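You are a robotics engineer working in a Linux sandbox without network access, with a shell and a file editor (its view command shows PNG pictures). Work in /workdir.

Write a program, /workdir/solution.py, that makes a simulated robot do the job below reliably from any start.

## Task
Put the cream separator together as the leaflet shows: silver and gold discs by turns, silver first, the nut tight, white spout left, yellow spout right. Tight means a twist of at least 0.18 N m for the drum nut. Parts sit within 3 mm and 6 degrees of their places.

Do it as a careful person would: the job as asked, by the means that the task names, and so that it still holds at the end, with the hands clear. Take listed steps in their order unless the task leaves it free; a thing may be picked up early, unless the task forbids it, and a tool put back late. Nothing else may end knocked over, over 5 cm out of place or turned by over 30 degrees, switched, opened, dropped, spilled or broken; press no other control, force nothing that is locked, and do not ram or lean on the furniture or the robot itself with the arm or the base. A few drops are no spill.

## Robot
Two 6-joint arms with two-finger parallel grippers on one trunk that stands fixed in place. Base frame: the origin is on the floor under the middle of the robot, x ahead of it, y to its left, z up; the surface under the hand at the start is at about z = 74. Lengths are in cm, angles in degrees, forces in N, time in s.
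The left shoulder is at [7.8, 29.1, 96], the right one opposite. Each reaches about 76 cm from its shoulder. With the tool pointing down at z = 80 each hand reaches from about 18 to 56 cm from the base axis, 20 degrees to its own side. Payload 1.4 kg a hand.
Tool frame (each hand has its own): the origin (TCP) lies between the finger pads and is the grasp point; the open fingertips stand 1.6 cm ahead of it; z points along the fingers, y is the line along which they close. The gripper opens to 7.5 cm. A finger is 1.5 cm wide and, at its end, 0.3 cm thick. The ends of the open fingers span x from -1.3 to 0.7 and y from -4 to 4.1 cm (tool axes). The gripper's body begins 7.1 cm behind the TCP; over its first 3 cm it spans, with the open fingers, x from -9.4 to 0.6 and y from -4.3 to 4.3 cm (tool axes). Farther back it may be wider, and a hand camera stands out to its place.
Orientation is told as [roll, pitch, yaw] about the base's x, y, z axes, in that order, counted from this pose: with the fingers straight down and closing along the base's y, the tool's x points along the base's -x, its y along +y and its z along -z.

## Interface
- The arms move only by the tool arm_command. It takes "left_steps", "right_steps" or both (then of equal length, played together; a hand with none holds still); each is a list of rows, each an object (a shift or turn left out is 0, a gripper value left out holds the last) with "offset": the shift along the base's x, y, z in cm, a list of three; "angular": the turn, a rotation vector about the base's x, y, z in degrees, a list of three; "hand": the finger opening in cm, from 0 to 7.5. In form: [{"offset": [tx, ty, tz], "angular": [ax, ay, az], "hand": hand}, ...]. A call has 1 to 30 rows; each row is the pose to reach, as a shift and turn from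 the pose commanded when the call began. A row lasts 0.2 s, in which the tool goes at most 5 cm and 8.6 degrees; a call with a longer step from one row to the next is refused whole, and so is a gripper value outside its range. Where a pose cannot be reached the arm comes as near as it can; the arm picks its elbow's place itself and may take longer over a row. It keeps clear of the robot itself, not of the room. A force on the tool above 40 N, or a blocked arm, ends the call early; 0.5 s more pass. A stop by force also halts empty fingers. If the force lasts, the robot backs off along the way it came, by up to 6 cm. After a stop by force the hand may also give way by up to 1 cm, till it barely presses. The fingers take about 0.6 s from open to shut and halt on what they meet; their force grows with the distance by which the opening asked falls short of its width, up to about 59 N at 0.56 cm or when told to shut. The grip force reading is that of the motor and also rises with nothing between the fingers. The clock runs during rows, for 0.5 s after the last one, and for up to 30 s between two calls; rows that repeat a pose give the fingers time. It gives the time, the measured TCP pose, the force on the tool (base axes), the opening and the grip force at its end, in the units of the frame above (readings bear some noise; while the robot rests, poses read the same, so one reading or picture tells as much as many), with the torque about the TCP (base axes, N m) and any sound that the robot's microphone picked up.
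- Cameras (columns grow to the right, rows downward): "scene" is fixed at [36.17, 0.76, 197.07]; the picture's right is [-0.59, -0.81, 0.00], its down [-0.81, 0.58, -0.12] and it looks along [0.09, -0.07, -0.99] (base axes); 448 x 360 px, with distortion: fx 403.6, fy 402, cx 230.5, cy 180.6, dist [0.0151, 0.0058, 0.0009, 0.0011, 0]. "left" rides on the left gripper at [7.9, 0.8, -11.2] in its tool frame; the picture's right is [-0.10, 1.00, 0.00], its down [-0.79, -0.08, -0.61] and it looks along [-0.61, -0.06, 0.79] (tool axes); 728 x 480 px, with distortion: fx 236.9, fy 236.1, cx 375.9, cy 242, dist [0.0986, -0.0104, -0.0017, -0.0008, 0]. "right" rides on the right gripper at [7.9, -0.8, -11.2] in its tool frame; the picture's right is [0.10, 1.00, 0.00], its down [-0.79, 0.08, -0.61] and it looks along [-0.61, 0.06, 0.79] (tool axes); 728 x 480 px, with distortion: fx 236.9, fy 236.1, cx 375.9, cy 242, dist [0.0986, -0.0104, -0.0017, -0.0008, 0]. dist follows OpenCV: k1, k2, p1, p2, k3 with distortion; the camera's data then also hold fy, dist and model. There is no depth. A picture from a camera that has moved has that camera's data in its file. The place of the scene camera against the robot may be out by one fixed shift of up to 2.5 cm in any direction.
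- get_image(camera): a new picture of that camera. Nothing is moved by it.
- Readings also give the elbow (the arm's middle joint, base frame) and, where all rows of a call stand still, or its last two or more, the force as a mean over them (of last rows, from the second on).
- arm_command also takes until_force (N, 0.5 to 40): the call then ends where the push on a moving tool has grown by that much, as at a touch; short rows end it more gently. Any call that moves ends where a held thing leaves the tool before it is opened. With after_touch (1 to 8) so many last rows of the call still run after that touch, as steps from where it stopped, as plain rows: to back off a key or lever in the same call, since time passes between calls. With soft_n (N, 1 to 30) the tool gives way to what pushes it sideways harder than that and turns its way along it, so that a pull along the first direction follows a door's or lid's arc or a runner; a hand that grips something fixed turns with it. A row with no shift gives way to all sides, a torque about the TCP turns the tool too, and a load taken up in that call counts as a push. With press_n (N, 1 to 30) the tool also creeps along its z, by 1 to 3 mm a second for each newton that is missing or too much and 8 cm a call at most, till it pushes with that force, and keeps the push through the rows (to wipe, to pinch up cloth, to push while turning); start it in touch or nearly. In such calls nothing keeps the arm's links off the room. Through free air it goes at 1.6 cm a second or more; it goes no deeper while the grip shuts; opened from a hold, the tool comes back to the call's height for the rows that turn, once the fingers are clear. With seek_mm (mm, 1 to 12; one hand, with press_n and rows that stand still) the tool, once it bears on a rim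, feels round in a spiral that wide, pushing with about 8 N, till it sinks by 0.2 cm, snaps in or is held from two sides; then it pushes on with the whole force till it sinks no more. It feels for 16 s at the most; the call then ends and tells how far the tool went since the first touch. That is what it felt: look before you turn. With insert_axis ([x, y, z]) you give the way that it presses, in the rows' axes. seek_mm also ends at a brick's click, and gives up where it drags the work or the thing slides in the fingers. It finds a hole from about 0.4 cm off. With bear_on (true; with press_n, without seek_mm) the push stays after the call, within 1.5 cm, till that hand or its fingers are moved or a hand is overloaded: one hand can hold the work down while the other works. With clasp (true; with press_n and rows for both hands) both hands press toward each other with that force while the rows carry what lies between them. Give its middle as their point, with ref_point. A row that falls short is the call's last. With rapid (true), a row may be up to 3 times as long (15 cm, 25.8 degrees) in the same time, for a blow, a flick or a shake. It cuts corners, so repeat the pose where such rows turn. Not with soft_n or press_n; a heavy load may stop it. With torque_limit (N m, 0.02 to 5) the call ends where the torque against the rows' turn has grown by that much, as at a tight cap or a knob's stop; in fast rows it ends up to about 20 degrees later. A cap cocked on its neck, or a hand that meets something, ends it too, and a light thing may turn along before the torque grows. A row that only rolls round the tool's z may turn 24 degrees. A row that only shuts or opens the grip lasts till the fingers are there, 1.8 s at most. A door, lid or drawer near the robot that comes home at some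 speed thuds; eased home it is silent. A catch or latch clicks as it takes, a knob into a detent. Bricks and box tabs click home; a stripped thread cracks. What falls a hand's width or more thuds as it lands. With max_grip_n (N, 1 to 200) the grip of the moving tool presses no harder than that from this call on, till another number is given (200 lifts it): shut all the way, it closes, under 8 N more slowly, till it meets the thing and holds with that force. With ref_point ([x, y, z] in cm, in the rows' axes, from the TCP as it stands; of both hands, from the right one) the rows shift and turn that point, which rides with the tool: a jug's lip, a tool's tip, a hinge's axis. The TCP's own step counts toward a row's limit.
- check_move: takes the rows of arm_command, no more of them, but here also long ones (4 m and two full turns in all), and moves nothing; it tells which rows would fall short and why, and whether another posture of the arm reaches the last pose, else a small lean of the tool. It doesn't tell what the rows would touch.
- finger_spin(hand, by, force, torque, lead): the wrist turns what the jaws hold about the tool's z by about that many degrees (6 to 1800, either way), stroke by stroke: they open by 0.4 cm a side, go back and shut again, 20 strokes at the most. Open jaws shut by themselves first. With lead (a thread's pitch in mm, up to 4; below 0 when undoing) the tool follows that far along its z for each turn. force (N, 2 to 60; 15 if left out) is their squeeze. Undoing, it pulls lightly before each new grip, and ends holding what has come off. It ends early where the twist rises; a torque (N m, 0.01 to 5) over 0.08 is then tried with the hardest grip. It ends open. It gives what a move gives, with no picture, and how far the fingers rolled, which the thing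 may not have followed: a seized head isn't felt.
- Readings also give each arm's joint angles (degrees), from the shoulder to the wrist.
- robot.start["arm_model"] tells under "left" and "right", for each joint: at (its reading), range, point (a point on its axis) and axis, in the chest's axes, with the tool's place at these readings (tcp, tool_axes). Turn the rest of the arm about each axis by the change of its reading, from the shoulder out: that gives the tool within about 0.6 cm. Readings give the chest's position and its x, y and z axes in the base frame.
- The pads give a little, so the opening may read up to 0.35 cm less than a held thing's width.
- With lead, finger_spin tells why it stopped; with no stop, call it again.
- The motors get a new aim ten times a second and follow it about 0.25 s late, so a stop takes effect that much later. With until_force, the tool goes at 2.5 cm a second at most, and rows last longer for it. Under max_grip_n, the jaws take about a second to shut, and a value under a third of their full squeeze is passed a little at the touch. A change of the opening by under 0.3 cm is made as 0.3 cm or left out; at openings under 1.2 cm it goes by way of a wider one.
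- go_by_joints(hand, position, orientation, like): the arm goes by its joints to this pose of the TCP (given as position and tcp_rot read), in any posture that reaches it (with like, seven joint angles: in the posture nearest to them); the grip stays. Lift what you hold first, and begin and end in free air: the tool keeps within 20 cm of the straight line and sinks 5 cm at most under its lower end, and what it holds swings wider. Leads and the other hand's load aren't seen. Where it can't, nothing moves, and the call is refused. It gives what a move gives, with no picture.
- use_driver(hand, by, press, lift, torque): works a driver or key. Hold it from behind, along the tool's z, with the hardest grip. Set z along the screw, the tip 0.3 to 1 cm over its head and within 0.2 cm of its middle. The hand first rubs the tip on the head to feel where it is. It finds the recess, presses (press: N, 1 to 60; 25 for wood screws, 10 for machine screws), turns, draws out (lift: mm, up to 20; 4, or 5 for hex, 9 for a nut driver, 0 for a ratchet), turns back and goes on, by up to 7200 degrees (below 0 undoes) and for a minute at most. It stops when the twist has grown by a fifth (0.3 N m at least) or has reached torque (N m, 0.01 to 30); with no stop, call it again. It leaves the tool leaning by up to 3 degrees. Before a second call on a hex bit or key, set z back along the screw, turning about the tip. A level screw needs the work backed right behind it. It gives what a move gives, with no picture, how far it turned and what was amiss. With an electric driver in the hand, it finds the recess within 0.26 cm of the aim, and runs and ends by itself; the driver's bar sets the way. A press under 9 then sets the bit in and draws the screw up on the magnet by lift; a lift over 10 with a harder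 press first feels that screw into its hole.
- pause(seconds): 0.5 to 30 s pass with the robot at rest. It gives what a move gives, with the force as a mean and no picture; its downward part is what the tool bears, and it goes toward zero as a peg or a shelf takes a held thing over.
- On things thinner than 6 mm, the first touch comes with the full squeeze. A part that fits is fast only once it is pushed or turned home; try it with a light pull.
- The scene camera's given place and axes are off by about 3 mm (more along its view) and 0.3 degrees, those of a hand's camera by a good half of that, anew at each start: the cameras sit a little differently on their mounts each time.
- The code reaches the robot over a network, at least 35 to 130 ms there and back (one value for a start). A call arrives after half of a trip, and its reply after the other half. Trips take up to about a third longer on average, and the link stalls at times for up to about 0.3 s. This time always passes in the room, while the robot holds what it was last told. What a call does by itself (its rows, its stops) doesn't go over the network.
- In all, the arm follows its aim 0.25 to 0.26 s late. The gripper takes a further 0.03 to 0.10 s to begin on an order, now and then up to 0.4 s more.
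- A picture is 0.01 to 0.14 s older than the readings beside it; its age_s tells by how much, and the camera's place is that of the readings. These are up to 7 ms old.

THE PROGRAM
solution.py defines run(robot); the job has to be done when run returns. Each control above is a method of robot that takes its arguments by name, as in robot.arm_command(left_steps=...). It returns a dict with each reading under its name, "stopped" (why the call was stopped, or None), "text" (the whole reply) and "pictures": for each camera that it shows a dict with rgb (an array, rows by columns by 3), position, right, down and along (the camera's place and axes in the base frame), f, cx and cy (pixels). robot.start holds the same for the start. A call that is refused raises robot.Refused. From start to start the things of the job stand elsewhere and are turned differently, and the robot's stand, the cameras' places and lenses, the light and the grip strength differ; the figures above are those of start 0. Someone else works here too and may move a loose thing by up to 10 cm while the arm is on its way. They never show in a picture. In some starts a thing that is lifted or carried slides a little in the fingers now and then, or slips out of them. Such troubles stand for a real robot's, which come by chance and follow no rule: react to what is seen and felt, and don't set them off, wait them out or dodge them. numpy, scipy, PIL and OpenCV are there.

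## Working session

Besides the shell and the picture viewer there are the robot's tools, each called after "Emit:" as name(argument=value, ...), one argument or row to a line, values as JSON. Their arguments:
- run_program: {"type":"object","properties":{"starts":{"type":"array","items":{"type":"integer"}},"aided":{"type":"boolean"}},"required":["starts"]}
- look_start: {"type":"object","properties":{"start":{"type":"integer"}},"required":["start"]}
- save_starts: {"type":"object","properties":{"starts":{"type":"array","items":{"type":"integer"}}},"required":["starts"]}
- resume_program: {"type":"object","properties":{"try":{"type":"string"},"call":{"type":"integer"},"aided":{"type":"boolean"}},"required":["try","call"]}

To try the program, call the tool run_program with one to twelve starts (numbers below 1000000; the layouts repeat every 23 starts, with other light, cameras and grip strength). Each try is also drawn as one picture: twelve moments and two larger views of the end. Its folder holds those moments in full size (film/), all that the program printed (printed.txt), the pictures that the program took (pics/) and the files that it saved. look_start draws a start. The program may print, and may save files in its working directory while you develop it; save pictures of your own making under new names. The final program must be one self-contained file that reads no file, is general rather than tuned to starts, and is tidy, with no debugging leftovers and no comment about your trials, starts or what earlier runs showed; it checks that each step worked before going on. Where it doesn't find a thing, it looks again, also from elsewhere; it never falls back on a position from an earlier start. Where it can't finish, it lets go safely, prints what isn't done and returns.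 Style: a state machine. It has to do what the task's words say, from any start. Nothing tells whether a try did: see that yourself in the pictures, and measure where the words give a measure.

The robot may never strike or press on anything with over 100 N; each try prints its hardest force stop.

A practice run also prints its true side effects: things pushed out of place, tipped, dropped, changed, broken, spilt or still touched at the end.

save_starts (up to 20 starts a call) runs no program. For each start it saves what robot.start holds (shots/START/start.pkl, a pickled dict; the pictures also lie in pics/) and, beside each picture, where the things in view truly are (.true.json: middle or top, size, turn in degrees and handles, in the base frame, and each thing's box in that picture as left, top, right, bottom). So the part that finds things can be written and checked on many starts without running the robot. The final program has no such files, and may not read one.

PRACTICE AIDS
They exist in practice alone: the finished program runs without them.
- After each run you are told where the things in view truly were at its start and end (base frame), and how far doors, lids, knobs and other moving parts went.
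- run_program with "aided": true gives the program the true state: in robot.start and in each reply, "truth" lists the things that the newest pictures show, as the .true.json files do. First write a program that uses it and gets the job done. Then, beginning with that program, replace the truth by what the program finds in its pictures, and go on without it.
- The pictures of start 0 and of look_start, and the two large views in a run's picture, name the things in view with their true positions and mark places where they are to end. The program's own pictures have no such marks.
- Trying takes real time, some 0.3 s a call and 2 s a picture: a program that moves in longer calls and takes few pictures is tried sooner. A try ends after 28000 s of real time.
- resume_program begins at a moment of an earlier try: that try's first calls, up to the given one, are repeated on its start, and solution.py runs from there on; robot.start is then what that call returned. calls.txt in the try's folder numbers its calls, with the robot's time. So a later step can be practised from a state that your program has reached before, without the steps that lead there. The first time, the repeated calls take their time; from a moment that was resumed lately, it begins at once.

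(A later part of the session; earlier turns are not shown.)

```bash
cd /workdir; cat src/40_survey.py
```

```text
# ---------------------------------------------------------------- finding the parts, and calibrating the arms on them

SHOWN = 0.44    # the share of a part's outline that the pictures have to show


class Thing:
    """A part and where it is believed to be."""

    def __init__(self, kind, pose):
        self.kind, self.shape, self.pose = kind, SHAPES[kind], pose
        self.home = Pose(pose.p) if pose.p.any() and pose.axis[2] > 0.998 else None     # where it stood upright at first
        self.sightings = []
        self.failures = []          # the tool's axes in the grips that came to nothing

    @property
    def body(self):
        return self.shape, self.pose

    @property
    def toppled(self):
        return self.pose.axis[2] < 0.6

    @property
    def lowest(self):
        """The height of its lowest point."""
        return self.pose.p[2] - self.shape.laid(self.pose.R).p[2]

    @property
    def lies_flat(self):
        """Whether it is a disc that is off its peg, so that the fingertips can't get under its rim."""
        return PINCHES[self.kind].tip < 0 and self.pose.p[2] < TRAY + 0.6

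    @property
    def pinch(self):
        return PINCHES[self.kind]._replace(tip=0.25, level=0.35) if self.lies_flat else PINCHES[self.kind]

    def overlaps(self, shape, pose):
        """Whether another body would stand in the same place."""
        return np.linalg.norm((pose(shape.middle) - self.pose(self.shape.middle))[:2]) < 0.8 * (shape.radius + self.shape.radius)


class Sighting:
    """A part's pose as one picture shows it, kept in the camera's frame."""

    def __init__(self, kind, fit):
        self.kind, self.view = kind, fit.view
        self.local = fit.view.pose.inverse() * fit.pose
        axes = np.kron(np.eye(2), fit.view.pose.R)
        self.information = axes.T @ fit.information @ axes
        self.worth = (fit.match - 0.35) * np.sqrt(fit.weight)

    @property
    def pose(self):
        return self.view.pose * self.local


def hiders_of(view, pose, things):
    """The bodies that may stand between the camera and a place."""
    sight = pose.p - view.pose.p
    near = []
    for thing in things:
        to = thing.pose(thing.shape.middle) - view.pose.p
        nearest = to - sight * np.clip(to @ sight / (sight @ sight), 0, 1)
        if np.linalg.norm(nearest) < thing.shape.radius + thing.shape.height / 2 + 5:
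            near.append(thing.body)
    return near


def convincing(fit, shape, least=0.45, beyond_doubt=1.0):
    colour = fit.view.share(shape.colour, fit.pose(shape.skin(60)))[0]
    return fit.match > least and fit.weight > 12 and fit.shown > 0.4 and (colour > 0.3 or fit.match > beyond_doubt)


def in_sight(view, shape, pose):
    near = np.linalg.norm(pose(shape.middle) - view.pose.p) < 32 + 4 * shape.radius
    return near and view.sees(view.project(pose(shape.landmarks))).mean() > 0.4


def detect(view, kind):
    """Sightings of one kind of part by its colour, in a picture whose place is only roughly known."""
    shape, found = SHAPES[kind], []
    for guess in colour_peaks(view, shape, Pose(UP * REST[kind]), WORK_AREA, COUNTS[kind] + 2):
        guess, score = align(view, shape, guess, 0.7 + 0.15 * shape.radius, 2.5)
        if score > 0.1:
            fit = max((Fit(view, [(shape, Pose())], guess, spread(1.5, 1.5, 6), blurs=blurs) for blurs in (BLURS, WIDE_BLURS[1:])),
                      key=lambda f: f.match)
            if convincing(fit, shape) and abs(fit.pose.p[2] - REST[kind]) < 3.5:
                found.append(Sighting(kind, fit))
    return found


def gather(sightings, reach):
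    """Groups sightings into things; of those that claim one place or exceed their number, the best seen stay."""
    groups, things = [], []
    for s in sorted(sightings, key=lambda s: -s.worth):
        near = [t for t in groups if t.kind == s.kind and np.linalg.norm(t.pose.p - s.pose.p) < reach]
        if not near:
            near = [Thing(s.kind, s.pose)]
            groups += near
        if all(other.view is not s.view for other in near[0].sightings):
            near[0].sightings.append(s)
    for t in sorted(groups, key=lambda t: -sum(s.worth for s in t.sightings)):
        if sum(o.kind == t.kind for o in things) < COUNTS[t.kind] and not any(o.overlaps(*t.body) for o in things):
            things.append(t)
    return things


def confirm(views, thing, others):
    """Fits a thing in each picture that ought to show it, and keeps the sightings. Returns how well they do, from 0 to 1."""
    others = [t for t in others if t is not thing]
    fits = [Fit(view, [(thing.shape, Pose())], thing.pose, spread(0.5, 0.5, 2, 2), hiders_of(view, thing.pose, others))
            for view in views if in_sight(view, *thing.body)]
    thing.sightings = [Sighting(thing.kind, fit) for fit in fits if convincing(fit, thing.shape, 0.4)]
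    return np.mean([fit.match for fit in fits if fit.shown > 0.4]) if len(thing.sightings) > 1 else 0.0


def outline_peaks(views, shape, rests, known, area, step=0.3, tile=20):
    """The free places in an area where the outline of a body resting in one of some ways shows best in all pictures, best first."""
    xs, ys = (np.arange(low + step * tile / 2, high + step * tile / 2, step * tile) for low, high in area)
    shifts = np.c_[(np.indices((tile, tile)).reshape(2, -1).T - (tile - 1) / 2) * step, np.zeros(tile * tile)]
    score = np.zeros((len(rests), len(xs), tile, len(ys), tile), np.float32)
    for (i, x), (j, y) in itertools.product(enumerate(xs), enumerate(ys)):
        middle = Pose((x, y, rests[0].p[2]))
        near = [(view, hiders_of(view, middle, known)) for view in views if in_sight(view, shape, rests[0].shifted((x, y, 0)))]
        for k, rest in enumerate(rests if len(near) > 1 else ()):
            scores = [shift_scores(view, shape, rest.shifted((x, y, 0)), shifts, hiders) for view, hiders in near]
            score[k, i, :, j] = np.divide(*sum(scores)).reshape(tile, tile) * len(scores) / (len(scores) + 1)
    score = score.reshape(len(rests), len(xs) * tile, -1)
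    best = score.max(0)
    peaks = np.argwhere((best == cv2.dilate(best, np.ones((11, 11), np.uint8))) & (best > 0.07))
    for i, j in sorted(peaks, key=lambda peak: -best[tuple(peak)]):
        pose = rests[score[:, i, j].argmax()].shifted(shifts[0] + (xs[0] + step * i, ys[0] + step * j, 0))
        shares = [view.share(shape.colour, pose(shape.skin(60)))[0] for view in views if in_sight(view, shape, pose)]
        if len(shares) > 1 and np.mean(shares) > 0.25 and not any(t.overlaps(shape, pose) for t in known):
            yield pose


def fit_all(views, kind, guess, others):
    """A thing near a guess as all pictures show it; it may lean, as on the edge of a board."""
    shape = SHAPES[kind]
    first, *more = [view for view in views if in_sight(view, shape, guess)]
    hiders = [t.body for t in others if np.linalg.norm(t.pose.p - guess.p) < 12 + t.shape.extent]
    leans = [guess.turned(turn(0.2 * level(a)), guess(shape.middle / 3)) for a in range(0, 360, 60)]
    fits = [Fit(first, [(shape, Pose())], guess, spread(1, 0.7, 12, 12), hiders, blurs=WIDE_BLURS[1:], more=more)]
    if fits[0].match < 0.55:
        fits += [Fit(first, [(shape, Pose())], lean, spread(1, 0.7, 12, 12), hiders, blurs=WIDE_BLURS[3:], more=more) for lean in leans]
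    return Thing(kind, max(fits, key=lambda fit: fit.match).pose)


def find(views, kind, known, ways, area=WORK_AREA):
    """The parts of one kind that are missing among known things, as far as some well placed pictures show them.

    The ways in which they may rest are groups of poses, which are tried one after the other."""
    wanted, found = COUNTS[kind] - sum(t.kind == kind for t in known), []
    for rests in ways:
        if len(found) < wanted:
            guesses = itertools.islice(outline_peaks(views, SHAPES[kind], rests, known + found, area), wanted + min(len(rests), 4))
            things = [fit_all(views, kind, guess, known) for guess in guesses]
            for score, thing in sorted(((confirm(views, t, known), t) for t in things), key=lambda pair: -pair[0]):
                if score > SHOWN and len(found) < wanted and not any(t.overlaps(*thing.body) for t in known + found):
                    found.append(thing)
    return found


# How far each may be off: the joints' zeros, their flex, the arm's base, and the camera's place and turn on the hand.
ARM_DOUBT = np.r_[np.radians([0.4, 0.7, 0.9, 3, 1.5, 2]), np.radians([1e-3, 0.1, 0.15, 0.4, 1e-3, 1e-3]), [1.5] * 3,
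                  [0.03] * 3, np.radians([0.2] * 3)]
TIP_DOUBT = 0.5
VIEW_DOUBT = np.r_[[0.06] * 3, np.radians([0.12] * 3)]


def error_slopes(arm, q, of_camera):
    """The true pose of the camera or of the tool, and its shift and turn per error of the arm."""
    tool, points, axes = arm.true_chain(q)
    pose = tool * arm.mount if of_camera else tool
    by_joint = jacobian(pose, points, axes)
    return pose, np.hstack([by_joint, by_joint * arm.weight_torques(*arm.chain(q)), np.eye(6)[:, :3], of_camera * np.kron(np.eye(2), tool.R)])


def calibrate(arms, views, things, rounds=6):
    """Finds the arms' errors and the things' poses with which all sightings agree."""
    n = len(ARM_DOUBT)
    first_view, first_thing = n * len(arms), n * len(arms) + 6 * len(views)
    columns_of = {arm: n * i + np.arange(n) for i, arm in enumerate(arms)}
    columns_of |= {item: first_view + 6 * i + np.arange(6) for i, item in enumerate(views + things)}
    prior = np.r_[np.tile(ARM_DOUBT, len(arms)), np.tile(VIEW_DOUBT, len(views)), np.full(6 * len(things), 10)] ** -2.0
    x, mounts = np.zeros(len(prior)), {arm: arm.mount for arm in arms}
    for arm in arms:
        x[columns_of[arm][:15]] = np.r_[arm.offsets, arm.flex, arm.shift]

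    def add(columns, slope, weight, miss):
        H[np.ix_(columns, columns)] += slope.T @ weight @ slope
        pull[columns] -= slope.T @ weight @ miss

    for step in range(rounds + 1):
        H, pull, slopes = np.diag(prior), -prior * x, {}
        for arm in arms:
            arm.offsets, arm.flex, arm.shift, shift, twist = np.split(x[columns_of[arm]], [6, 12, 15, 18])
            arm.mount = Pose(mounts[arm].p + shift, turn(twist) @ mounts[arm].R)
            usual = np.mean([view.q for view in views if view.arm is arm], 0)
            tool, slope = error_slopes(arm, usual, False)
            add(columns_of[arm], slope[:3], np.eye(3) / TIP_DOUBT ** 2, tool.p - arm.chain(usual)[0].p)
        for view in views:
            camera, slope = error_slopes(view.arm, view.q, True)
            own = x[columns_of[view]]
            view.pose, slopes[view] = Pose(camera.p + own[:3], turn(own[3:]) @ camera.R), np.hstack([slope, np.eye(6)])
        if step == rounds:
            return
        for thing in things:
            off = np.r_[0, 0, thing.pose.p[2] - REST[thing.kind], cross(UP, thing.pose.axis)]
            strange = (off[2] / 0.15) ** 2 + (off[3:] @ off[3:]) / np.radians(1.5) ** 2
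            firm = np.r_[0, 0, 0.06 ** -2, [np.radians(0.5) ** -2] * 3] / (1 + strange * step / 3) ** 2
            add(columns_of[thing], np.eye(6), np.diag(firm), off)
            for s in thing.sightings:
                seen, axes = s.pose, np.kron(np.eye(2), s.view.pose.R)
                weight = axes @ s.information @ axes.T
                miss = np.r_[thing.pose.p - seen.p, cross(seen.axis, thing.pose.axis)]
                lever = np.block([[np.eye(3), np.cross(seen.p - s.view.pose.p, np.eye(3))], [np.zeros((3, 3)), np.eye(3)]])
                add(np.r_[columns_of[s.view.arm], columns_of[s.view], columns_of[thing]], np.hstack([-lever @ slopes[s.view], np.eye(6)]),
                    weight / (1 + miss @ weight @ miss / (12 if step else 3000)), miss)
        change = np.linalg.solve(H, pull)
        x[:first_thing] += change[:first_thing]
        for thing in things:
            d = change[columns_of[thing]]
            thing.pose = Pose(thing.pose.p + d[:3], turn(d[3:]) @ thing.pose.R)


def refit(view, thing, others, doubt, reach=0.0, turned=False):
    """A known thing fitted anew in a picture, or None where the picture doesn't show it."""
    if not in_sight(view, *thing.body):
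        return None
    hiders = hiders_of(view, thing.pose, [t for t in others if t is not thing])
    guesses = [thing.pose] + ([align(view, thing.shape, thing.pose, reach, reach, hiders)[0]] if reach else [])
    if turned:
        fit = best_fit(view, thing.shape, [pose for guess in guesses for pose in turned_about(thing.shape, guess)], doubt, hiders)
    else:
        fit = max((Fit(view, [(thing.shape, Pose())], guess, doubt, hiders) for guess in guesses), key=lambda f: f.match)
    return fit if convincing(fit, thing.shape, 0.4, 0.6) else None


def held_pose(view, thing, others):
    """The pose of the part in the hand, or None. It may have swung about the pinch or slid in it; if it is hidden, it stays."""
    shape, tool, hiders = thing.shape, view.arm.pose, hiders_of(view, thing.pose, others)
    pinch = tool(0.7 * UP)

    def swung(angle, axis=tool.R[:, 1]):
        return thing.pose.turned(turn(axis * np.radians(angle)), pinch)

    guesses = turned_about(shape, thing.pose) + [swung(angle) for angle in (-8, -4, 4, 8) if shape.extent > 4]
    guesses += [swung(angle, thing.pose.axis) for angle in (-6, -3, 3, 6) if PINCHES[thing.kind].offset and not shape.lines]
    fit = best_fit(view, shape, guesses, levered(spread(0.12, 0.3, 4, 4), thing.pose.p - pinch), hiders, WIDE_BLURS[3:], thing.pose)
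    if fit.shown < 0.4:
        return thing.pose
    if fit.match < 0.6:
        guesses = [align(view, shape, swung(angle), 1.5, 0.5, hiders)[0] for angle in (0, -15, 15, -30, 30, -45, 45)]
        slid = best_fit(view, shape, guesses, spread(0.4, 0.4, 10, 10), hiders, WIDE_BLURS[1:])
        fit = slid if slid.match > max(fit.match + 0.08, 0.42) else fit
    note('  held m %.2f w %.0f shown %.2f' % (fit.match, fit.weight, fit.shown), level=1)
    return fit.pose if convincing(fit, shape, 0.33, 0.6) else None


def standing(kind):
    """The ways in which a part may stand, the likeliest first."""
    return [[Pose(UP * height)] for height in sorted({REST[kind], TRAY, TABLE}, reverse=kind != "stand")]


def lying(kind):
    """The ways in which a part may lie on its side."""
    rests = [SHAPES[kind].laid(turn(np.radians(SIDES[kind]) * level(angle))) for angle in range(0, 360, 10) if kind in SIDES]
    return [[rest.shifted(UP * height) for height in (TRAY, TABLE) for rest in rests]] * bool(rests)


def fuse(fits):
    """The pose on which the fits in several pictures agree."""
    first = fits[0].pose
    weights = [np.linalg.inv(fit.doubt + spread(0.1, 0.1, 0.2, 0.2)) for fit in fits]
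    offs = [np.r_[fit.pose.p - first.p, turn_vector(fit.pose.R @ first.R.T)] for fit in fits]
    step = np.linalg.solve(sum(weights), sum(w @ off for w, off in zip(weights, offs)))
    return Pose(first.p + step[:3], turn(step[3:]) @ first.R)


def find_turn(views, thing, others):
    """Turns a thing about its axis to where its spout, crank or marks show. Returns how clear that is."""
    turns = np.arange(0, thing.shape.period, 3.0)
    scores = sum(turn_scores(view, thing.shape, pose, turns, hiders_of(view, pose, [t for t in others if t is not thing]))
                 for view, pose in views)
    best = turns[scores.argmax()]
    thing.pose = thing.pose * Pose(R=spin(best))
    return scores.max() - scores[abs(wrap(turns - best, thing.shape.period)) > 15].max()


def work_out(arms, views):
    """All parts that some pictures show; the arms are calibrated on the way, first on the parts of a plain colour."""
    sightings = [s for view in views for kind in ("gold", "silver", "neck", "yellow", "chamber", "float", "stand") for s in detect(view, kind)]
    for reach in (4.0, 2.0):
        things = gather(sightings, reach)
        calibrate(arms, views, things)
    for last in (False, True):
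        things = [t for t in things if confirm(views, t, things) > SHOWN]
        calibrate(arms, views, things, 4)
        for kind in sorted(SHAPES, key=lambda kind: -SHAPES[kind].radius):
            things += find(views, kind, things, standing(kind)[:3 if last else 1])
        calibrate(arms, views, things, 4)
    for thing in things:
        if thing.shape.lines:
            find_turn([(s.view, Pose(s.pose.p, thing.pose.R)) for s in thing.sightings], thing, things)
    return [Thing(thing.kind, thing.pose) for thing in things]
```

```bash
cd /workdir; cat src/50_plan.py
```

```text
# ---------------------------------------------------------------- planning grips, ways and viewpoints

BACK_OFF = 6.0      # how far behind a grip the hand stops to look
LIFT = 2.8          # how far a part is lifted straight up
HOVER = 0.8         # how far over the stack a part is lined up
SLACK = 0.12        # how far over its seat a part with play is let go, so that the hand doesn't push it aside


def gap(balls, bodies, floor=TRAY):
    """The least distance from some balls to the floor, the robot's trunk and shoulders, and some bodies; exact up to 4 cm."""
    x, y, z, r = balls.T
    trunk = np.hypot(np.maximum(x - 17.2, 0), np.maximum(z - 85.7, 0))
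    shoulder = np.hypot(np.maximum(np.hypot(x - 6, abs(y) - 30) - 6, 0), np.maximum(z - 101, 0))
    least = (np.minimum(np.minimum(trunk, shoulder), z - floor) - r).min()
    for shape, pose in bodies:
        near = balls[np.linalg.norm(balls[:, :3] - pose(shape.middle), axis=1) - balls[:, 3] < shape.extent + 4]
        if len(near):
            least = min(least, (shape.distance(pose.inverse()(near[:, :3])) - near[:, 3]).min())
    return least


def backed(tool, distance):
    return tool.shifted(-distance * tool.axis)


def grip_pose(pinch, azimuth, tilt, side):
    """The tool's pose in a part's frame, leaning toward an azimuth, with the wedge of each finger centred on the pinch."""
    t = np.radians(tilt)
    tip = pinch.tip + max(-1.1 * np.sin(t), 0)
    depth = pinch.level - tip
    corner = np.array([1.6 * np.sin(t) - 0.55 * np.cos(t), 0, -1.6 * np.cos(t) - 0.55 * np.sin(t)])
    ahead = (1.1 * np.cos(t) - depth * np.tan(t) + (depth - 1.1 * np.sin(t)) * np.tan(np.radians(42) - t)) / 2
    return Pose(R=spin(azimuth)) * Pose([-ahead, side * pinch.offset, tip] - corner, tool_axes(0, tilt))


def ease(arm, tools, opening, bodies, floor=TRAY, shunned=()):
    """How comfortably the arm takes some tool poses: (the least gap, a score), or None if it can't.

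    It has to come near some bodies; those that are shunned are given a wider berth."""
    readings = []
    for tool in tools:
        readings.append(arm.solve(tool))
        if readings[-1] is None:
            return None
    balls = np.vstack([arm.balls(q, opening, False) for q in readings])
    berth = gap(balls, shunned, 0) if shunned else np.inf
    least = min(berth, gap(balls, bodies, floor))
    room = min(arm.room(q) for q in readings)
    twist = max(abs(np.degrees(q[4]) - 90) + 0.3 * abs(np.degrees(q[5])) for q in readings)
    return least, 4 * min(least, 0.8) + 2.5 * min(berth, 1.3) + 0.15 * min(room, 10) - 0.02 * twist


def plan_setting(arm, step, hold, axis, bodies):
    """The best turn about the stack's axis for setting a part down that is held so: (score, turn), or None."""
    pinch, options = PINCHES[step.kind], []
    period = SHAPES[step.kind].period if step.bases else 360
    turns = np.arange(0, 360, 10) if step.turn is None else step.turn + np.arange(0, 360, period)
    for angle in turns:
        tools = [axis * Pose(UP * height, spin(angle - twist)) * step.posture * hold.inverse()
                 for height, twist in ((step.entry + HOVER, 0), (step.seat + step.drop, step.twist))]
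        found = ease(arm, tools + [backed(tools[1], 3)], pinch.width + 1.0, bodies, min(TRAY, axis.p[2]))
        if found and found[0] > 0:
            options.append((found[1], angle))
    return max(options, default=None)


def ground(thing):
    """The height of the floor, going by a thing's lowest point, and the edge of the board on which it leans, if it does."""
    pose, slope, floor = thing.pose, np.hypot(*thing.pose.axis[:2]), thing.lowest
    if floor > TRAY + 0.7 or thing.toppled:
        return min(floor, TRAY), []
    if slope < 0.07:
        return pose.p[2], []
    radius = min(thing.shape.profile, key=lambda corner: corner[1] * pose.axis[2] - corner[0] * slope)[0]
    uphill = ((TRAY - TABLE) / slope - radius) * pose.axis[2] - 0.3 + BOARD.radius
    return floor, [(BOARD, Pose([*(pose.p - uphill * level(heading(pose.axis)))[:2], floor]))]


def spout_in_sight(arm, shape, grip):
    """The share of a part's spout, if it has one, that the hand's camera sees in a grip."""
    if not shape.rods:
        return 0.0
    camera, points = grip * arm.mount, np.vstack([np.linspace(a, b, 6) for a, b, _ in shape.lines[:4]])
    return np.mean(arm.lens.sees(arm.lens.project(camera.inverse()(points))) & ~shape.hides(camera.p, points))


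def standing_grips(arm, thing, pinch, step):
    """Sets of grips on a standing part that differ by a turn about its axis, each set with its demerit."""
    tilts = range(-5 * int(angle_between(UP, thing.pose.axis) / 5), step.tilt + 1, 5)
    outward = arm.outward(thing.pose.p) - thing.pose.yaw
    for tilt, side in itertools.product(tilts, (-1, 1) if pinch.offset else (1,)):
        yield abs(tilt - 15) / 40, [grip_pose(pinch, outward + lean, tilt, side) for lean in range(-80, 81, 10)]


def lying_grips(thing, pinch, step):
    """The same for a part on its side. For its place in the stack the camera has to be on the side of its base."""
    for way, tilt in itertools.product((0,) if step.bases else (0, 180), range(-50, 61, 5)):
        R = tool_axes(heading(thing.pose.axis) + way, tilt)
        grip = thing.pose.inverse() * Pose(thing.pose(UP * pinch.level) - R @ (-0.1, 0, 1), R)
        if angle_between(-UP, grip.axis) <= step.tilt:
            yield abs(tilt) / 40, [Pose(R=spin(roll)) * grip for roll in range(-30, 31, 15)]


def plan_grip(arm, thing, step, axis, others, shallower=0.0):
    """The best grip with which a part can be both taken and set down, as the tool's pose in the part's frame, or None.

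    A part that is only to be put aside may be taken by the very top of its rim, which lets the hand reach farther."""
    floor, board = ground(thing)
    pinch, options = thing.pinch._replace(tip=thing.pinch.tip + shallower), []
    for demerit, grips in lying_grips(thing, pinch, step) if thing.toppled else standing_grips(arm, thing, pinch, step):
        takes = []
        for grip in grips:
            tool = thing.pose * grip
            tools = [tool.shifted((LIFT + 0.8) * UP), tool, backed(tool, BACK_OFF / 2), backed(tool, BACK_OFF)]
            found = ease(arm, tools, pinch.opening, board + [thing.body], floor, others)
            if found and found[0] > 0.05:
                tried = sum(np.exp(-(np.linalg.norm(turn_vector(tool.R @ R.T)) / 0.4) ** 2) for R in thing.failures)
                takes.append((found[1] - demerit - 3 * tried + 2 * spout_in_sight(arm, thing.shape, grip), grip))
        takes.sort(key=lambda take: -take[0])
        for score, grip in takes[:1 if step.turn is None else None]:
            setting = plan_setting(arm, step, grip.inverse(), axis, others)
            if setting:
                options.append((score + setting[0], grip))
    if not options and not step.bases and pinch.offset and pinch.level - pinch.tip > 1.4:
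        return plan_grip(arm, thing, step, axis, others, shallower + 0.5)
    return max(options, key=lambda option: option[0], default=(0, None))[1]


def plan_turning(arms, axis, bodies):
    """The best stroke for screwing the nut down: (arm, tilt, the azimuths from first to last), or None."""
    pinch, options = PINCHES["nut"], []
    for arm, tilt in itertools.product(arms, range(0, 41, 4)):
        def clear(azimuth):
            tools = [axis * Pose(UP * height) * grip_pose(pinch, azimuth, tilt, 1) for height in (NUT_SEAT, NUT_SEAT + 3.5)]
            found = ease(arm, tools, pinch.opening, bodies)
            return bool(found) and found[0] > 0

        for free, azimuths in itertools.groupby(arm.outward(axis.p) - axis.yaw + np.arange(100, -101, -10), clear):
            azimuths = list(azimuths)
            spare = max(len(azimuths) - 13, 0) // 2
            if free and len(azimuths) > 3:
                options.append((10 * min(len(azimuths), 13) - 2.5 * tilt, arm, tilt, azimuths[spare:spare + 13]))
    return max(options, key=lambda option: option[0])[1:] if options else None


def detours():
    """Changes of the joints after the start and before the goal of a way: the shoulder raised, then at random."""
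    for first, last in sorted(itertools.product(range(0, 41, 8), repeat=2), key=lambda pair: sum(pair) + max(pair)):
        yield np.radians([[0, -first, 0, 0, 0, 0], [0, -last, 0, 0, 0, 0]])
    chance = np.random.default_rng(0).normal([0, -20, 0, 0, 0, 0], [15, 15, 25, 25, 8, 8], (150, 2, 6))
    yield from np.radians(chance * np.linspace(0.4, 1.3, 150)[:, None, None])


def plan_way(arm, goal, bodies, height):
    """Readings that lead to a goal clear of some bodies, and over some height as far as may be."""
    def gaps_at(q):
        balls = arm.balls(q)
        return np.array([gap(balls, bodies), 2.5 + 0.3 * ((balls[:, 2] - balls[:, 3]).min() - height)])

    ends = np.array([arm.q, goal])
    first, last = gaps_at(arm.q), gaps_at(goal)
    low, high = np.minimum(arm.limits[:, 0], ends), np.maximum(arm.limits[:, 1], ends)
    best = (-np.inf, None)
    for detour in detours():
        corners = [arm.q, *np.clip(ends + detour, low, high), goal]
        path = [q for a, b in zip(corners, corners[1:]) for q in arm.steps(a, b, 2.0)]
        spare = np.inf
        for i, q in enumerate(path):
            wanted = np.minimum(2.5, np.minimum(first + 0.35 * i, last + 0.35 * (len(path) - 1 - i)) - 0.3)
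            spare = min(spare, *(gaps_at(q) - wanted))
            if spare < min(best[0], 0):
                break
        if spare > best[0]:
            best = spare, [b for a, b in zip(corners, corners[1:]) if abs(b - a).max() > 0] or [goal]
        if spare >= 0:
            break
    if best[0] < -1.2:
        raise NoWay(f"no clear way for the {arm.hand} arm")
    return best[1]


def plan_vantage(arm, points, bodies, distance=22.0, swing=0.0, rise=40.0, floor=TRAY):
    """Readings at which the hand's camera sees some points, from about a given way round and up."""
    middle = np.mean(points, 0)
    grid = np.array(list(itertools.product(range(-45, 46, 15), range(10, 71, 10), (1, 1.2, 1.45), range(-45, 46, 15), range(0, 51, 10))))
    bearing, pitch, far, pan, tilt = grid.T
    a, b = np.radians(arm.outward(middle) + bearing), np.radians(pitch)
    eyes = middle - (far * distance)[:, None] * np.c_[np.cos(a) * np.cos(b), np.sin(a) * np.cos(b), -np.sin(b)]
    axes = Rotation.from_euler("yz", np.c_[-tilt, np.degrees(a) + pan], degrees=True).as_matrix() @ TOOL_DOWN
    pixels = arm.lens.project((points - eyes[:, None]) @ axes @ arm.mount.R)
    score = 8 * arm.lens.sees(pixels).mean(1) - (abs(bearing - swing) + abs(pitch - rise) + 0.4 * abs(pan)) / 30 - 2 * far
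    score -= np.linalg.norm(pixels.clip(0, arm.lens.size).mean(1) - [arm.lens.centre[0], 130], axis=1) / 400
    for i in np.argsort(-score)[:2500]:
        q = arm.solve(Pose(eyes[i] - axes[i] @ arm.mount.p, axes[i]))
        if q is not None and gap(arm.balls(q), bodies, floor) > 3:
            return q
    raise NoWay(f"the {arm.hand} hand finds no place to look from")


class Floor:
    """Where the stand can be: its flange on the bare table, and its crank clear of the parts."""

    ORIGIN, CELL, SIZE = np.array([15.0, -40.0]), 0.5, (140, 150)
    CRANK = np.array([(8.6, 0), (8.6, -3), (8.6, -6.3), (11, -6.3), (13.6, -6.3)])
    PIVOT = 5.6         # a sideways pull at the rim turns the stand about a point this far beyond its axis

    def __init__(self, views, stand):
        self.cells = np.dstack([*(self.ORIGIN[:, None, None] + self.CELL * np.indices(self.SIZE)), np.full(self.SIZE, TABLE + 0.4)])
        tones, back = [], stand.pose.inverse()
        for view in views:
            pixels = view.project(self.cells)
            seen = view.sees(pixels) & (unit(view.pose.p - self.cells)[..., 2] > 0.5)
            seen[seen] = ~stand.shape.hides(back(view.pose.p), back(self.cells[seen]))
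            tones.append(np.ma.array(view.lookup(view.tone, pixels)[..., 0], mask=~seen))
        tone = np.ma.median(np.ma.stack(tones), 0).filled(0)
        away = np.linalg.norm(self.cells - stand.pose.p, axis=2)
        taken = (tone < 0.7 * np.percentile(tone[(away > 8.5) & (away < 13)], 60)) & (away > 8.6)
        taken = cv2.morphologyEx(taken.astype(np.uint8), cv2.MORPH_OPEN, np.ones((4, 4), np.uint8), anchor=(-1, -1))
        self.bare = cv2.distanceTransform(1 - taken, cv2.DIST_L2, 5) * self.CELL - stand.shape.radius
        self.bare[self.cells[..., 0] > max(stand.pose.p[0], 52) + 2] = 0
        demerit = np.hypot(self.cells[..., 0] - 25, self.cells[..., 1] + 9) + 0.8 * np.clip(4 - self.bare, 0, 4)
        self.goal = self.cells.reshape(-1, 3)[np.argmin(demerit + 99 * ((self.bare < 1.2) | (self.cells[..., 0] < 34)))][:2]

    def at(self, image, places):
        return View.lookup(image.astype(np.float32), ((places - self.ORIGIN) / self.CELL)[..., ::-1])

    def room(self, places, yaws):
        """How much the stand has to spare at some places and turns."""
        c, s = np.cos(np.radians(yaws))[..., None], np.sin(np.radians(yaws))[..., None]
        crank = places[..., None, :] + np.stack([c * self.CRANK[:, 0] - s * self.CRANK[:, 1], s * self.CRANK[:, 0] + c * self.CRANK[:, 1]], -1)
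        return np.minimum(self.at(self.bare, places) - 0.8, self.at(self.clear, crank).min(-1) - 2.3)

    def chart(self, bodies):
        """Works out how much swinging leads to the goal from each place and turn, going round some bodies."""
        self.clear = np.min([shape.distance(pose.inverse()(self.cells + 5.6 * UP)) for shape, pose in bodies], 0)
        i, j, k = np.indices((36, 41, 36))
        toll = np.where(self.room(self.goal + np.stack([i - 4, j - 20], -1), 10.0 * k) > 0, 1.0, 6.0)
        self.far = np.full(toll.shape, 999.0)
        self.far[4, 20, 0] = 0
        for _ in range(60):
            for move in itertools.product((-1, 0, 1), repeat=3):
                shift, twist = np.hypot(*move[:2]), 1.2 * abs(move[2])
                self.far = np.minimum(self.far, np.roll(self.far, move, (0, 1, 2)) + toll * (max(shift, twist) + 0.35 * min(shift, twist)))

    def cost(self, places, yaws):
        return map_coordinates(self.far, [*(places - self.goal + (4, 20)).T, yaws / 10], order=1, mode="grid-wrap")

    def strokes(self, pose):
        """Swings by the rim, best first: the azimuth of the grip, and the stand's poses on the way.

        A straight pull at the rim would tip the stand, so each swing draws it only a little toward the grip."""
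        turns = np.r_[-52:-12:4, -12:13:1.5, 16:53:4]
        azimuth, angle, draw = (g.ravel() for g in np.meshgrid(np.arange(0, 360, 10), turns, np.linspace(0, 0.05, 3), indexing="ij"))
        swept = angle[:, None] * np.linspace(0, 1, 13)
        moves = (draw * abs(angle) + 1j * self.PIVOT * np.radians(angle))[:, None] / 12 * np.exp(1j * np.radians(azimuth[:, None] + swept))
        moves[:, 1:], moves[:, 0] = (moves[:, 1:] + moves[:, :-1]) / 2, 0
        places, yaws = pose.p[:2] + np.dstack([moves.real, moves.imag]).cumsum(1), pose.yaw + swept
        room = self.room(places[:, ::2], yaws[:, ::2])
        cost = self.cost(places[:, -1], yaws[:, -1]) + 999 * (room.min(1) < np.minimum(room[:, 0], 0) - 0.05)
        for i in np.argsort(cost)[:np.sum(cost < self.cost(places[:1, 0], yaws[:1, 0])[0] - 0.1)]:
            yield azimuth[i], [Pose([*p, pose.p[2]], spin(yaw)) for p, yaw in zip(places[i], yaws[i])]


def plan_stroke(arms, floor, stand, bodies):
    """The best pull that an arm can make: (arm, grip in the stand's frame, the stand's poses), or None."""
    pinch = PINCHES["stand"]
    for azimuth, poses in floor.strokes(stand.pose):
        options = []
        for arm, side in itertools.product(arms, (-1, 1)):
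            lean = azimuth - 90 * side
            if abs(wrap(lean - arm.outward(stand.pose.p))) > 80:
                continue
            for tilt in range(5, 46, 8):
                grip = grip_pose(pinch, lean - stand.pose.yaw, tilt, side)
                tools = [poses[-1] * grip, poses[0] * grip, poses[6] * grip] + [backed(p * grip, BACK_OFF) for p in (poses[0], poses[-1])]
                found = ease(arm, tools, pinch.opening, bodies)
                if found and found[0] > 1.5 and min(arm.room(arm.solve(tool)) for tool in tools[:3]) > 4:
                    if ease(arm, tools[1:2], pinch.opening, [stand.body])[0] > -0.05:
                        options.append((found[1] - tilt / 15, arm, grip))
        if options:
            return *max(options, key=lambda option: option[0])[1:], poses
    return None
```

```bash
cd /workdir; sed -n 1,400p src/60_job.py
```

```text
# ---------------------------------------------------------------- the job

# Where each hand first looks from: the TCP, and the tool's lean, its swing from straight outward and its roll.
SURVEY = {
    "left": [((32, -6, 93), 5, 0, 60), ((42, -1, 93), 10, 30, 60), ((45, 11, 93), 5, -10, 90), ((50, 30, 93), 0, 20, 70),
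             ((45, 29, 93), 0, 0, 50), ((32, 18, 93), 5, 10, 20), ((34, 29, 93), 0, 30, -20), ((42, 30, 93), -5, 30, -50),
             ((52, -5, 94), 25, 10, -120), ((51, 11, 93), 5, 0, -110), ((52, 42, 93), 10, 20, -120), ((47, 37, 93), -5, -40, -70)],
    "right": [((34, -50, 94), 0, 10, 20), ((35, -43, 95), 5, 30, -10), ((52, -50, 94), 20, -30, -40), ((57, -28, 94), 15, 0, -100),
              ((55, -39, 94), 10, -40, -70), ((55, -31, 94), 5, 0, -110), ((51, -21, 93), 0, -30, -80), ((55, -49, 95), 35, -20, 100),
              ((57, -58, 96), 30, 0, 110), ((50, -60, 94), 15, 20, 90), ((54, -39, 93), 5, 20, 90), ((49, -15, 93), 10, 10, 40)],
}
PATIENCE = 8        # how many troubles one step may bring before the job is given up


def aside(kind):
    """The step of setting a part down on a free place. A disc is let go before the fingertips under it touch."""
    return Step(kind, 0, LIFT, drop=0.9 * (PINCHES[kind].tip < 0))


def spout_rooms(bodies):
    """The spaces that a hand had better keep out of, round the spouts of some bodies."""
    return [(SPOUT_ROOM, pose) for shape, pose in bodies if shape.rods]


def proud(shape, pose, seat):
    """How far the highest side of a part's base stands over its seat."""
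    return pose.p[2] - seat + min(shape.radius, 5.5) * np.hypot(*pose.axis[:2])


class Job:
    """The state machine. Each state is a method that returns the next one."""

    def __init__(self, robot):
        self.robot = robot
        self.arms = self.left, self.right = Arm(robot, "left"), Arm(robot, "right")
        self.arm = None             # the arm that is out; the other one is parked
        self.loose = []             # the parts on the table
        self.stack = []             # the stand and the parts on it
        self.holders = []           # the pegs that the parts came on
        self.spots = []             # flat places where parts have stood
        self.lost = []              # parts that are no longer where they were
        self.floor = None           # where the stand can be
        self.strokes = 0            # how often the stand was pulled
        self.plan = None            # the arm, the part and the grip of the next pick
        self.step = None            # where the part is to go, over ...
        self.axis = None            # ... this pose of the stand or of a spot,
        self.turn = 0               # ... turned by so much
        self.misses = 0             # how often the part in the hand has missed its seat
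        self.trim = np.zeros(3)     # how far beside the axis the hand aims
        self.twists = []            # the wrist's torque after each stroke in which the nut turned freely
        self.tight = False
        self.troubles = Counter()   # by the height of the stack
        self.state = self.survey

    def run(self):
        while self.state:
            try:
                self.state = self.state()
            except (Trouble, self.robot.Refused) as trouble:
                print(f"{self.state.__name__}: {trouble}")
                self.troubles[len(self.stack)] += 1
                self.state = self.recover if self.troubles[len(self.stack)] < PATIENCE + 6 else self.report

    # ---- getting about

    @property
    def stand(self):
        return self.stack[0]

    def things(self, *without):
        return [t for t in self.loose + self.stack if t not in without]

    def bodies(self, *without):
        return [t.body for t in self.things(*without)] + self.holders

    def travel(self, arm, goal, hold=2):
        """Takes an arm to some readings; the other one makes room first."""
        if goal is None:
            raise NoWay(f"the {arm.hand} arm can't reach its goal")
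        if self.arm not in (arm, None):
            self.park(self.arm)
        self.arm = arm
        if arm.adrift:
            arm.take_up()
        height = TALLEST + 3 if self.lost or not self.stack else 0
        stopped = arm.follow(plan_way(arm, goal, self.bodies(), height), 2.2 if arm.load else 3.0, hold=hold)
        if stopped:
            raise Trouble(f"the {arm.hand} arm was stopped on its way: {stopped}")

    def park(self, arm):
        self.arm = arm
        self.travel(arm, arm.joints(Pose((28, 44 * arm.side, 103), tool_axes(32 * arm.side, 10))), 0)
        self.arm = None

    def withdraw(self, arm):
        """Draws the open fingers back from what they held, the clearest way that the arm can go."""
        tool, bodies, options = arm.pose, self.bodies(), []
        inward = -level(arm.outward(tool.p))
        for way in (-tool.axis, UP, unit(UP + inward), unit(UP + 2 * inward)):
            goals = [arm.solve(tool.shifted(far * way), 2.5) for far in (1.5, 3, 5)]
            if all(q is not None for q in goals):
                options.append((min(0.2, *(gap(arm.balls(q), bodies) for q in goals)) - 0.01 * len(options), way))
        if options:
            arm.move(tool.shifted(5 * max(options, key=lambda option: option[0])[1]), 1.2, hold=2)

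    # ---- looking

    def view_of(self, arm, thing, **how):
        """A picture of a thing from a good place."""
        points = thing.pose(thing.shape.landmarks)
        self.travel(arm, plan_vantage(arm, points, self.bodies(), 13 + 1.3 * thing.shape.extent, **how), 3)
        return arm.look()

    def overview(self, arm):
        """Pictures of an arm's side of the table, from other places after each trouble."""
        count = sum(self.troubles.values())
        for place, tilt, swing, roll in SURVEY[arm.hand]:
            place = place + min(count, 1) * (3 * level(140 * count) + UP)
            goal = arm.solve(Pose(place, tool_axes(arm.outward(place) + swing, tilt + 5 * (count % 3), roll)))
            if goal is not None and gap(arm.balls(goal), self.bodies()) > 3:
                with suppress(NoWay):
                    self.travel(arm, goal, 3)
                    yield arm.look()

    def nearest_arm(self, thing):
        return min(self.arms, key=lambda arm: np.linalg.norm(thing.pose.p - arm.points[0]))

    def relocate(self, thing, pose):
        """Notes a thing's new pose; the stand takes along what is on it."""
        change = pose * thing.pose.inverse()
        for part in self.stack if thing is self.stand else [thing]:
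            part.pose = change * part.pose

    def measure(self, arm, thing, doubt, reach):
        """Measures a thing's place and turn anew from two sides. Returns whether it showed."""
        fits = []
        for swing in (-35, 35):
            with suppress(NoWay):
                fit = refit(self.view_of(arm, thing, swing=swing, rise=35), thing, self.things(), doubt, reach)
                fits += [fit] if fit else []
        if fits:
            seen = Thing(thing.kind, fuse(fits))
            if thing.shape.lines:
                find_turn([(fit.view, Pose(fit.pose.p, seen.pose.R)) for fit in fits], seen, self.things(thing))
                seen.pose = fuse([Fit(fit.view, [(thing.shape, Pose())], Pose(fit.pose.p, seen.pose.R), spread(0.3, 0.2, 0.3, 3),
                                      fit.hiders, True) for fit in fits])
            self.relocate(thing, seen.pose)
        return bool(fits)

    def lose(self, thing, why):
        """Notes that a thing has to be looked for."""
        self.loose = [t for t in self.loose if t is not thing]
        self.stack = [t for t in self.stack if t is not thing or t.kind == "stand"]
        self.lost += [thing] * (thing not in self.lost)
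        return Trouble(f"the {thing.kind} {why}")

    def sight_load(self, view):
        """Measures how the part sits in the hand."""
        arm, thing = view.arm, view.arm.load
        thing.pose = arm.pose * arm.hold
        pose = arm.holds() and held_pose(view, thing, self.stack)
        if not pose:
            raise Trouble(f"the {thing.kind} doesn't show in the hand")
        note('  in hand', (arm.pose.inverse() * pose).p - arm.hold.p, np.degrees(turn_vector((arm.pose.inverse() * pose).R @ arm.hold.R.T)), 'o %.2f' % arm.opening, level=1)
        thing.pose, arm.hold = pose, arm.pose.inverse() * pose

    def sight_stack(self, view, kinds, hiders=(), reach=0.0):
        """Where the stand is by the look of some parts of the stack, or None. The stack's parts are shifted there."""
        back = self.stand.pose.inverse()
        seen = [t for t in self.stack if t.kind in kinds]
        hiders = [t.body for t in self.stack if t not in seen] + list(hiders)
        guesses = [self.stand.pose]
        for thing in seen if reach else ():
            others = hiders + [t.body for t in seen if t is not thing]
            guesses.append(self.stand.pose.shifted(align(view, *thing.body, reach, 0.5, others)[0].p - thing.pose.p))
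        fit = max((Fit(view, [(t.shape, back * t.pose) for t in seen], guess, spread(0.5, 0.2, 0.3), hiders) for guess in guesses),
                  key=lambda f: f.match)
        note('  stack', fit.pose.p - self.stand.pose.p, 'lean %.1f m %.2f w %.0f' % (angle_between(UP, fit.pose.axis), fit.match, fit.weight), np.sqrt(np.diag(fit.doubt))[:3], level=1)
        if fit.match < 0.4:
            return None
        middle = seen[-1].pose(seen[-1].shape.middle)
        for thing in self.stack:
            thing.pose = thing.pose.shifted(((fit.pose * back)(middle) - middle) * [1, 1, 0])
        return fit.pose

    def sight_top(self, view, step):
        """The fit of the stack's newest part in a picture, and its pose from the stand."""
        thing = self.stack[-1]
        axis = self.sight_stack(view, step.bases) or self.stand.pose
        guess, hiders = axis * self.stand.pose.inverse() * thing.pose, [t.body for t in self.stack[:-1]]
        fit = best_fit(view, thing.shape, turned_about(thing.shape, guess) + leaning(thing.shape, guess), spread(0.1, 0.4, 2, 4), hiders)
        if fit.match < 0.6:
            askew = best_fit(view, thing.shape, [guess], spread(0.5, 0.8, 8, 4), hiders, WIDE_BLURS)
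            fit = askew if askew.match > fit.match + 0.08 else fit
        return fit, axis.inverse() * fit.pose

    # ---- states: finding the parts

    def survey(self):
        """Looks over the table, finds the parts and calibrates the arms on them."""
        views = []
        self.park(self.right)
        for arm in self.arms:
            if arm.opening < 7.3:
                arm.grip(7.5)
            views += self.overview(arm)
            arm.find_fingers([view for view in views if view.arm is arm])
        things = work_out(self.arms, views)
        self.stack = [t for t in things if t.kind == "stand"]
        self.loose = [t for t in things if t.kind != "stand"]
        if not self.stack:
            self.loose = []
            raise Trouble("the stand wasn't found")
        self.holders = [(HOLDERS[t.kind], Pose([*t.pose.p[:2], REST[t.kind]])) for t in self.loose if t.kind in HOLDERS]
        self.spots = [t.home for t in things if t.home and t.shape.radius > 2.8]
        self.floor = Floor(views, self.stand)
        note('found', len(things), [(t.kind, t.pose.p.round(1).tolist(), round(angle_between(UP, t.pose.axis))) for t in things], level=1)
        return self.choose

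    def search(self):
        """Looks for a part that is missing: round where it last was, then all over the table."""
        thing, views = self.lost[0], []
        known = self.loose if thing is self.stand else self.things()
        nearby = [(middle - 16, middle + 16) for middle in thing.pose.p[:2]]
        for pictures, area in ((self.views_round(thing), nearby), (itertools.chain(*map(self.overview, self.arms)), WORK_AREA)):
            views += pictures
            finds = [t for ways in (standing, lying) for t in find(views, thing.kind, known, ways(thing.kind), area)]
            if finds:
                found = max(finds, key=lambda t: confirm(views, t, known))
                note('refound', found.kind, found.pose.p, found.pose.axis, 'from', thing.pose.p)
                self.lost.remove(thing)
                if thing is not self.stand:
                    self.loose.append(thing)
                self.relocate(thing, Pose(found.pose.p, turn_onto(thing.pose.axis, found.pose.axis) @ thing.pose.R))
                if not self.measure(self.nearest_arm(thing), thing, spread(0.5, 0.5, 2, 2), 0.8):
                    raise self.lose(thing, "doesn't show from nearby")
                return self.choose
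        self.lost.append(self.lost.pop(0))
        raise Trouble(f"the {thing.kind} wasn't found")

    def views_round(self, thing):
        """Pictures of the table round the place where a thing last was."""
        if thing.pose.p.any():
            arm = self.nearest_arm(thing)
            for way in range(0, 360, 90):
                middle = thing.pose.p + 6 * level(way + 30 * sum(self.troubles.values()))
                points = np.array([(*(middle + 8 * level(a))[:2], TRAY) for a in range(0, 360, 30)])
                with suppress(NoWay):
                    self.travel(arm, plan_vantage(arm, points, self.bodies(), 25, (-40, 40)[way // 180], 60, TALLEST), 3)
                    yield arm.look()

    def choose(self):
        """Decides what comes next, and how the part is to be gripped."""
        if self.troubles[len(self.stack)] >= PATIENCE or len(self.stack) > len(STEPS):
            return self.finish
        if self.lost:
            return self.search
        if not self.stack:
            return self.survey
        if self.floor:
            return self.move_stand
        if self.stack[-1].kind == "nut" and not self.tight:
            return self.reach_nut
        step = STEPS[len(self.stack) - 1]
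        parts = [t for t in self.loose if t.kind == step.kind]
        if not parts:
            self.lost.append(Thing(step.kind, Pose()))
            return self.search
        if any(self.plan_shift(*shut_in) for shut_in in self.shut_in_by(step)):
            return self.pick
        self.step, self.axis = step, self.stand.pose
        margins = spout_rooms(t.body for t in self.stack[1:])
        self.plan = margins and self.plan_pick(parts, step, self.axis, margins) or self.plan_pick(parts, step, self.axis)
        if self.plan or any(self.plan_shift(thing, step) or self.plan_swing(thing, step) for thing in parts):
            return self.pick
        raise self.lose(parts[0], "can't be gripped where it was seen")

    def plan_pick(self, parts, step, axis, coming=(), gone=()):
        """The arm, the part and the grip with which to do a step, or None; some bodies may be yet to come, some things gone."""
        for arm, thing in sorted(itertools.product(self.arms, parts), key=lambda p: np.linalg.norm(p[1].pose.p - p[0].points[0])):
            grip = plan_grip(arm, thing, step, axis, self.bodies(thing, *gone) + list(coming))
            if grip:
                return arm, thing, grip
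        return None

    def shut_in_by(self, step):
        """The parts near the stand that no hand could take after a step, each with its step and the bodies to come."""
        for later in STEPS[len(self.stack):] if SHAPES[step.kind].radius > 5 else ():
            coming = [(SHAPES[s.kind], self.stand.pose * Pose(UP * s.seat, spin(s.turn or 0)))
                      for s in STEPS[len(self.stack) - 1:STEPS.index(later)] if s.kind != "float"]
            coming += spout_rooms(coming)
            for thing in [t for t in self.loose if t.kind == later.kind and np.linalg.norm(t.pose.p - self.stand.pose.p) < 30]:
                gone = [t for t in self.loose if t.kind in [s.kind for s in STEPS[:STEPS.index(later)]]]
                if not self.plan_pick([thing], later, self.stand.pose, coming, gone):
                    yield thing, later, coming

    def fits(self, thing, pose):
        """Whether a part would be well clear of the others in some pose."""
        return gap(placed(thing.shape.balls, pose.shifted(UP)), self.bodies(thing), 0) > 1.0

    def free_spots(self, thing):
        """The flat places where a part could stand; first those that are near and in easy reach."""
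        spots = [spot for spot in self.spots if self.fits(thing, spot)]
        shoulder = self.nearest_arm(thing).points[0]
        return sorted(spots, key=lambda spot: np.linalg.norm(spot.p - thing.pose.p) + 2 * max(np.linalg.norm(spot.p - shoulder), 50))

    def plan_shift(self, thing, step, coming=()):
        """Plans to move a part to a spot from which it can be taken for its step. Returns whether there is one."""
        for spot in self.free_spots(thing) if thing.kind not in HOLDERS else ():
            if self.plan_pick([Thing(thing.kind, spot)], step, self.stand.pose, coming, [thing]):
                self.step, self.axis = aside(thing.kind), spot
                self.plan = self.plan_pick([thing], self.step, spot)
                if self.plan:
                    return True
        return False

    def plan_swing(self, thing, step):
        """Plans to lay a toppled part down the other way round, so that it can be righted. Returns whether that can be done."""
        posture = thing.shape.laid(thing.pose.R)
        for spot, way in itertools.product(self.free_spots(thing) if thing.toppled else (), (180, 150, -150, 120, -120, 105, -105, 90, -90)):
            angle = self.nearest_arm(Thing(thing.kind, spot)).outward(spot.p) + way - heading(posture.axis)
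            laid = Thing(thing.kind, spot * Pose(R=spin(angle)) * posture)
            self.step, self.axis = aside(thing.kind)._replace(turn=angle, tilt=180, posture=posture), spot
            self.plan = self.fits(thing, laid.pose) and self.plan_pick([thing], self.step, spot)
            onward = (step, self.stand.pose) if thing.kind in HOLDERS else (aside(thing.kind), spot)
            if self.plan and self.plan_pick([laid], *onward, gone=[thing]):
                return True
        return False

    # ---- states: bringing the stand within reach

    def move_stand(self):
        """Pulls the stand by its rim toward the place that both hands reach, with the crank at the back."""
        stand, pinch, stroke = self.stand, PINCHES["stand"], None
        stand.pose = Pose(stand.pose.p, spin(stand.pose.yaw))
        self.strokes += 1
        there = np.linalg.norm(stand.pose.p[:2] - self.floor.goal) < 1.2 + 0.2 * self.strokes
        if not (there and abs(stand.pose.yaw) < 2 + 0.1 * self.strokes) and self.strokes < 16:
            self.floor.chart(self.bodies(stand))
            stroke = plan_stroke(self.arms, self.floor, stand, self.bodies(stand))
        if not stroke:
            note('stand at', stand.pose.p, stand.pose.yaw, 'goal', self.floor.goal, 'strokes', self.strokes - 1)
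            self.floor = None
            return self.choose
        arm, grip, poses = stroke
        note('stroke', arm.hand, stand.pose.p, stand.pose.yaw, '->', poses[-1].p, poses[-1].yaw, 'tilt', angle_between(-UP, grip.axis), level=1)
        self.reach_for(arm, stand, grip)
        arm.grip(0, pinch.force)
        self.drag(arm, poses)
        arm.grip(pinch.opening)
        self.withdraw(arm)
        if not self.measure(arm, stand, spread(1.5, 0.2, 0.5), 3.0):
            raise self.lose(stand, "isn't where it was pulled to")
        note('stand', stand.pose.p, stand.pose.yaw, level=1)
        return self.move_stand

    def drag(self, arm, poses):
        """Draws the pinched stand through some poses. The pull grows with the lag; it lifts a little and holds the stand upright."""
        hold, pull, lift = poses[0].inverse() * arm.pose, np.zeros(3), 6.0
        swing = wrap(poses[-1].yaw - poses[0].yaw)
        stride = int(np.clip(1.2 / np.linalg.norm((poses[1] * hold).p - (poses[0] * hold).p), 1, 4))
        tools = [pose * hold for pose in poses[::stride]]
        tools[-1] = poses[-1] * Pose(R=spin(np.sign(swing) * max(3.5 - abs(swing) / 12, 0))) * hold
        for i in range(1, len(tools) + 3):
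            last = min(i, len(tools) - 1)
            force = pull + 8 * unit(tools[last].p - tools[last - 1].p)
            if arm.follow(arm.line(tools[last])[-1:], 1.0, np.r_[force + lift * UP, cross(-3 * UP, force)]):
                break
            miss = (tools[last].p - arm.pose.p) * [1, 1, 0]
            note('  miss', tools[last].p - arm.pose.p, np.degrees(turn_vector(tools[last].R @ arm.pose.R.T)), 'F', arm.force, force, lift, arm.opening, level=1)
            moved = arm.pose * hold.inverse()
            upright = Pose(poses[0].p, spin(moved.yaw))
            self.stand.pose = upright.shifted((arm.pose.p - (upright * hold).p + 6 * (UP - moved.axis)) * [1, 1, 0])
            if i >= len(tools) - 1 and np.linalg.norm(miss) < 0.5:
                break
            pull += 3 * miss
            pull *= min(1, 13 / (np.linalg.norm(pull) + 1e-6))
            lift = np.clip(lift + 0.5 * (arm.force[2] + 5), 0, 20)
        arm.glide(self.stand.pose * hold, 0.6)
        note('by hand', self.stand.pose.p, self.stand.pose.yaw, level=1)

    # ---- states: moving a part

    def reach_for(self, arm, thing, grip):
        """Brings the open fingers round a thing, looking at it on the way."""
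        self.travel(arm, arm.solve(backed(thing.pose * grip, BACK_OFF), 2.5))
        arm.take_up()
        arm.grip(thing.pinch.opening)
        for back, reach in ((2.8, 1.2), (0, 0)):
            fit = refit(arm.look(), thing, self.things(), spread(0.6, 0.15, 1.5, 2), reach, True)
            if not fit:
                raise self.lose(thing, "isn't where it was")
            note('  seen', thing.kind, fit.pose.p - thing.pose.p, 'm %.2f' % fit.match, 'lean %.1f' % angle_between(fit.pose.axis, UP), level=1)
            thing.pose = fit.pose
            if back:
                arm.settle(backed(thing.pose * grip, back), 0.15)
        for _ in range(2):
            stopped = arm.glide(thing.pose * grip, 0.3, until_force=12)
```

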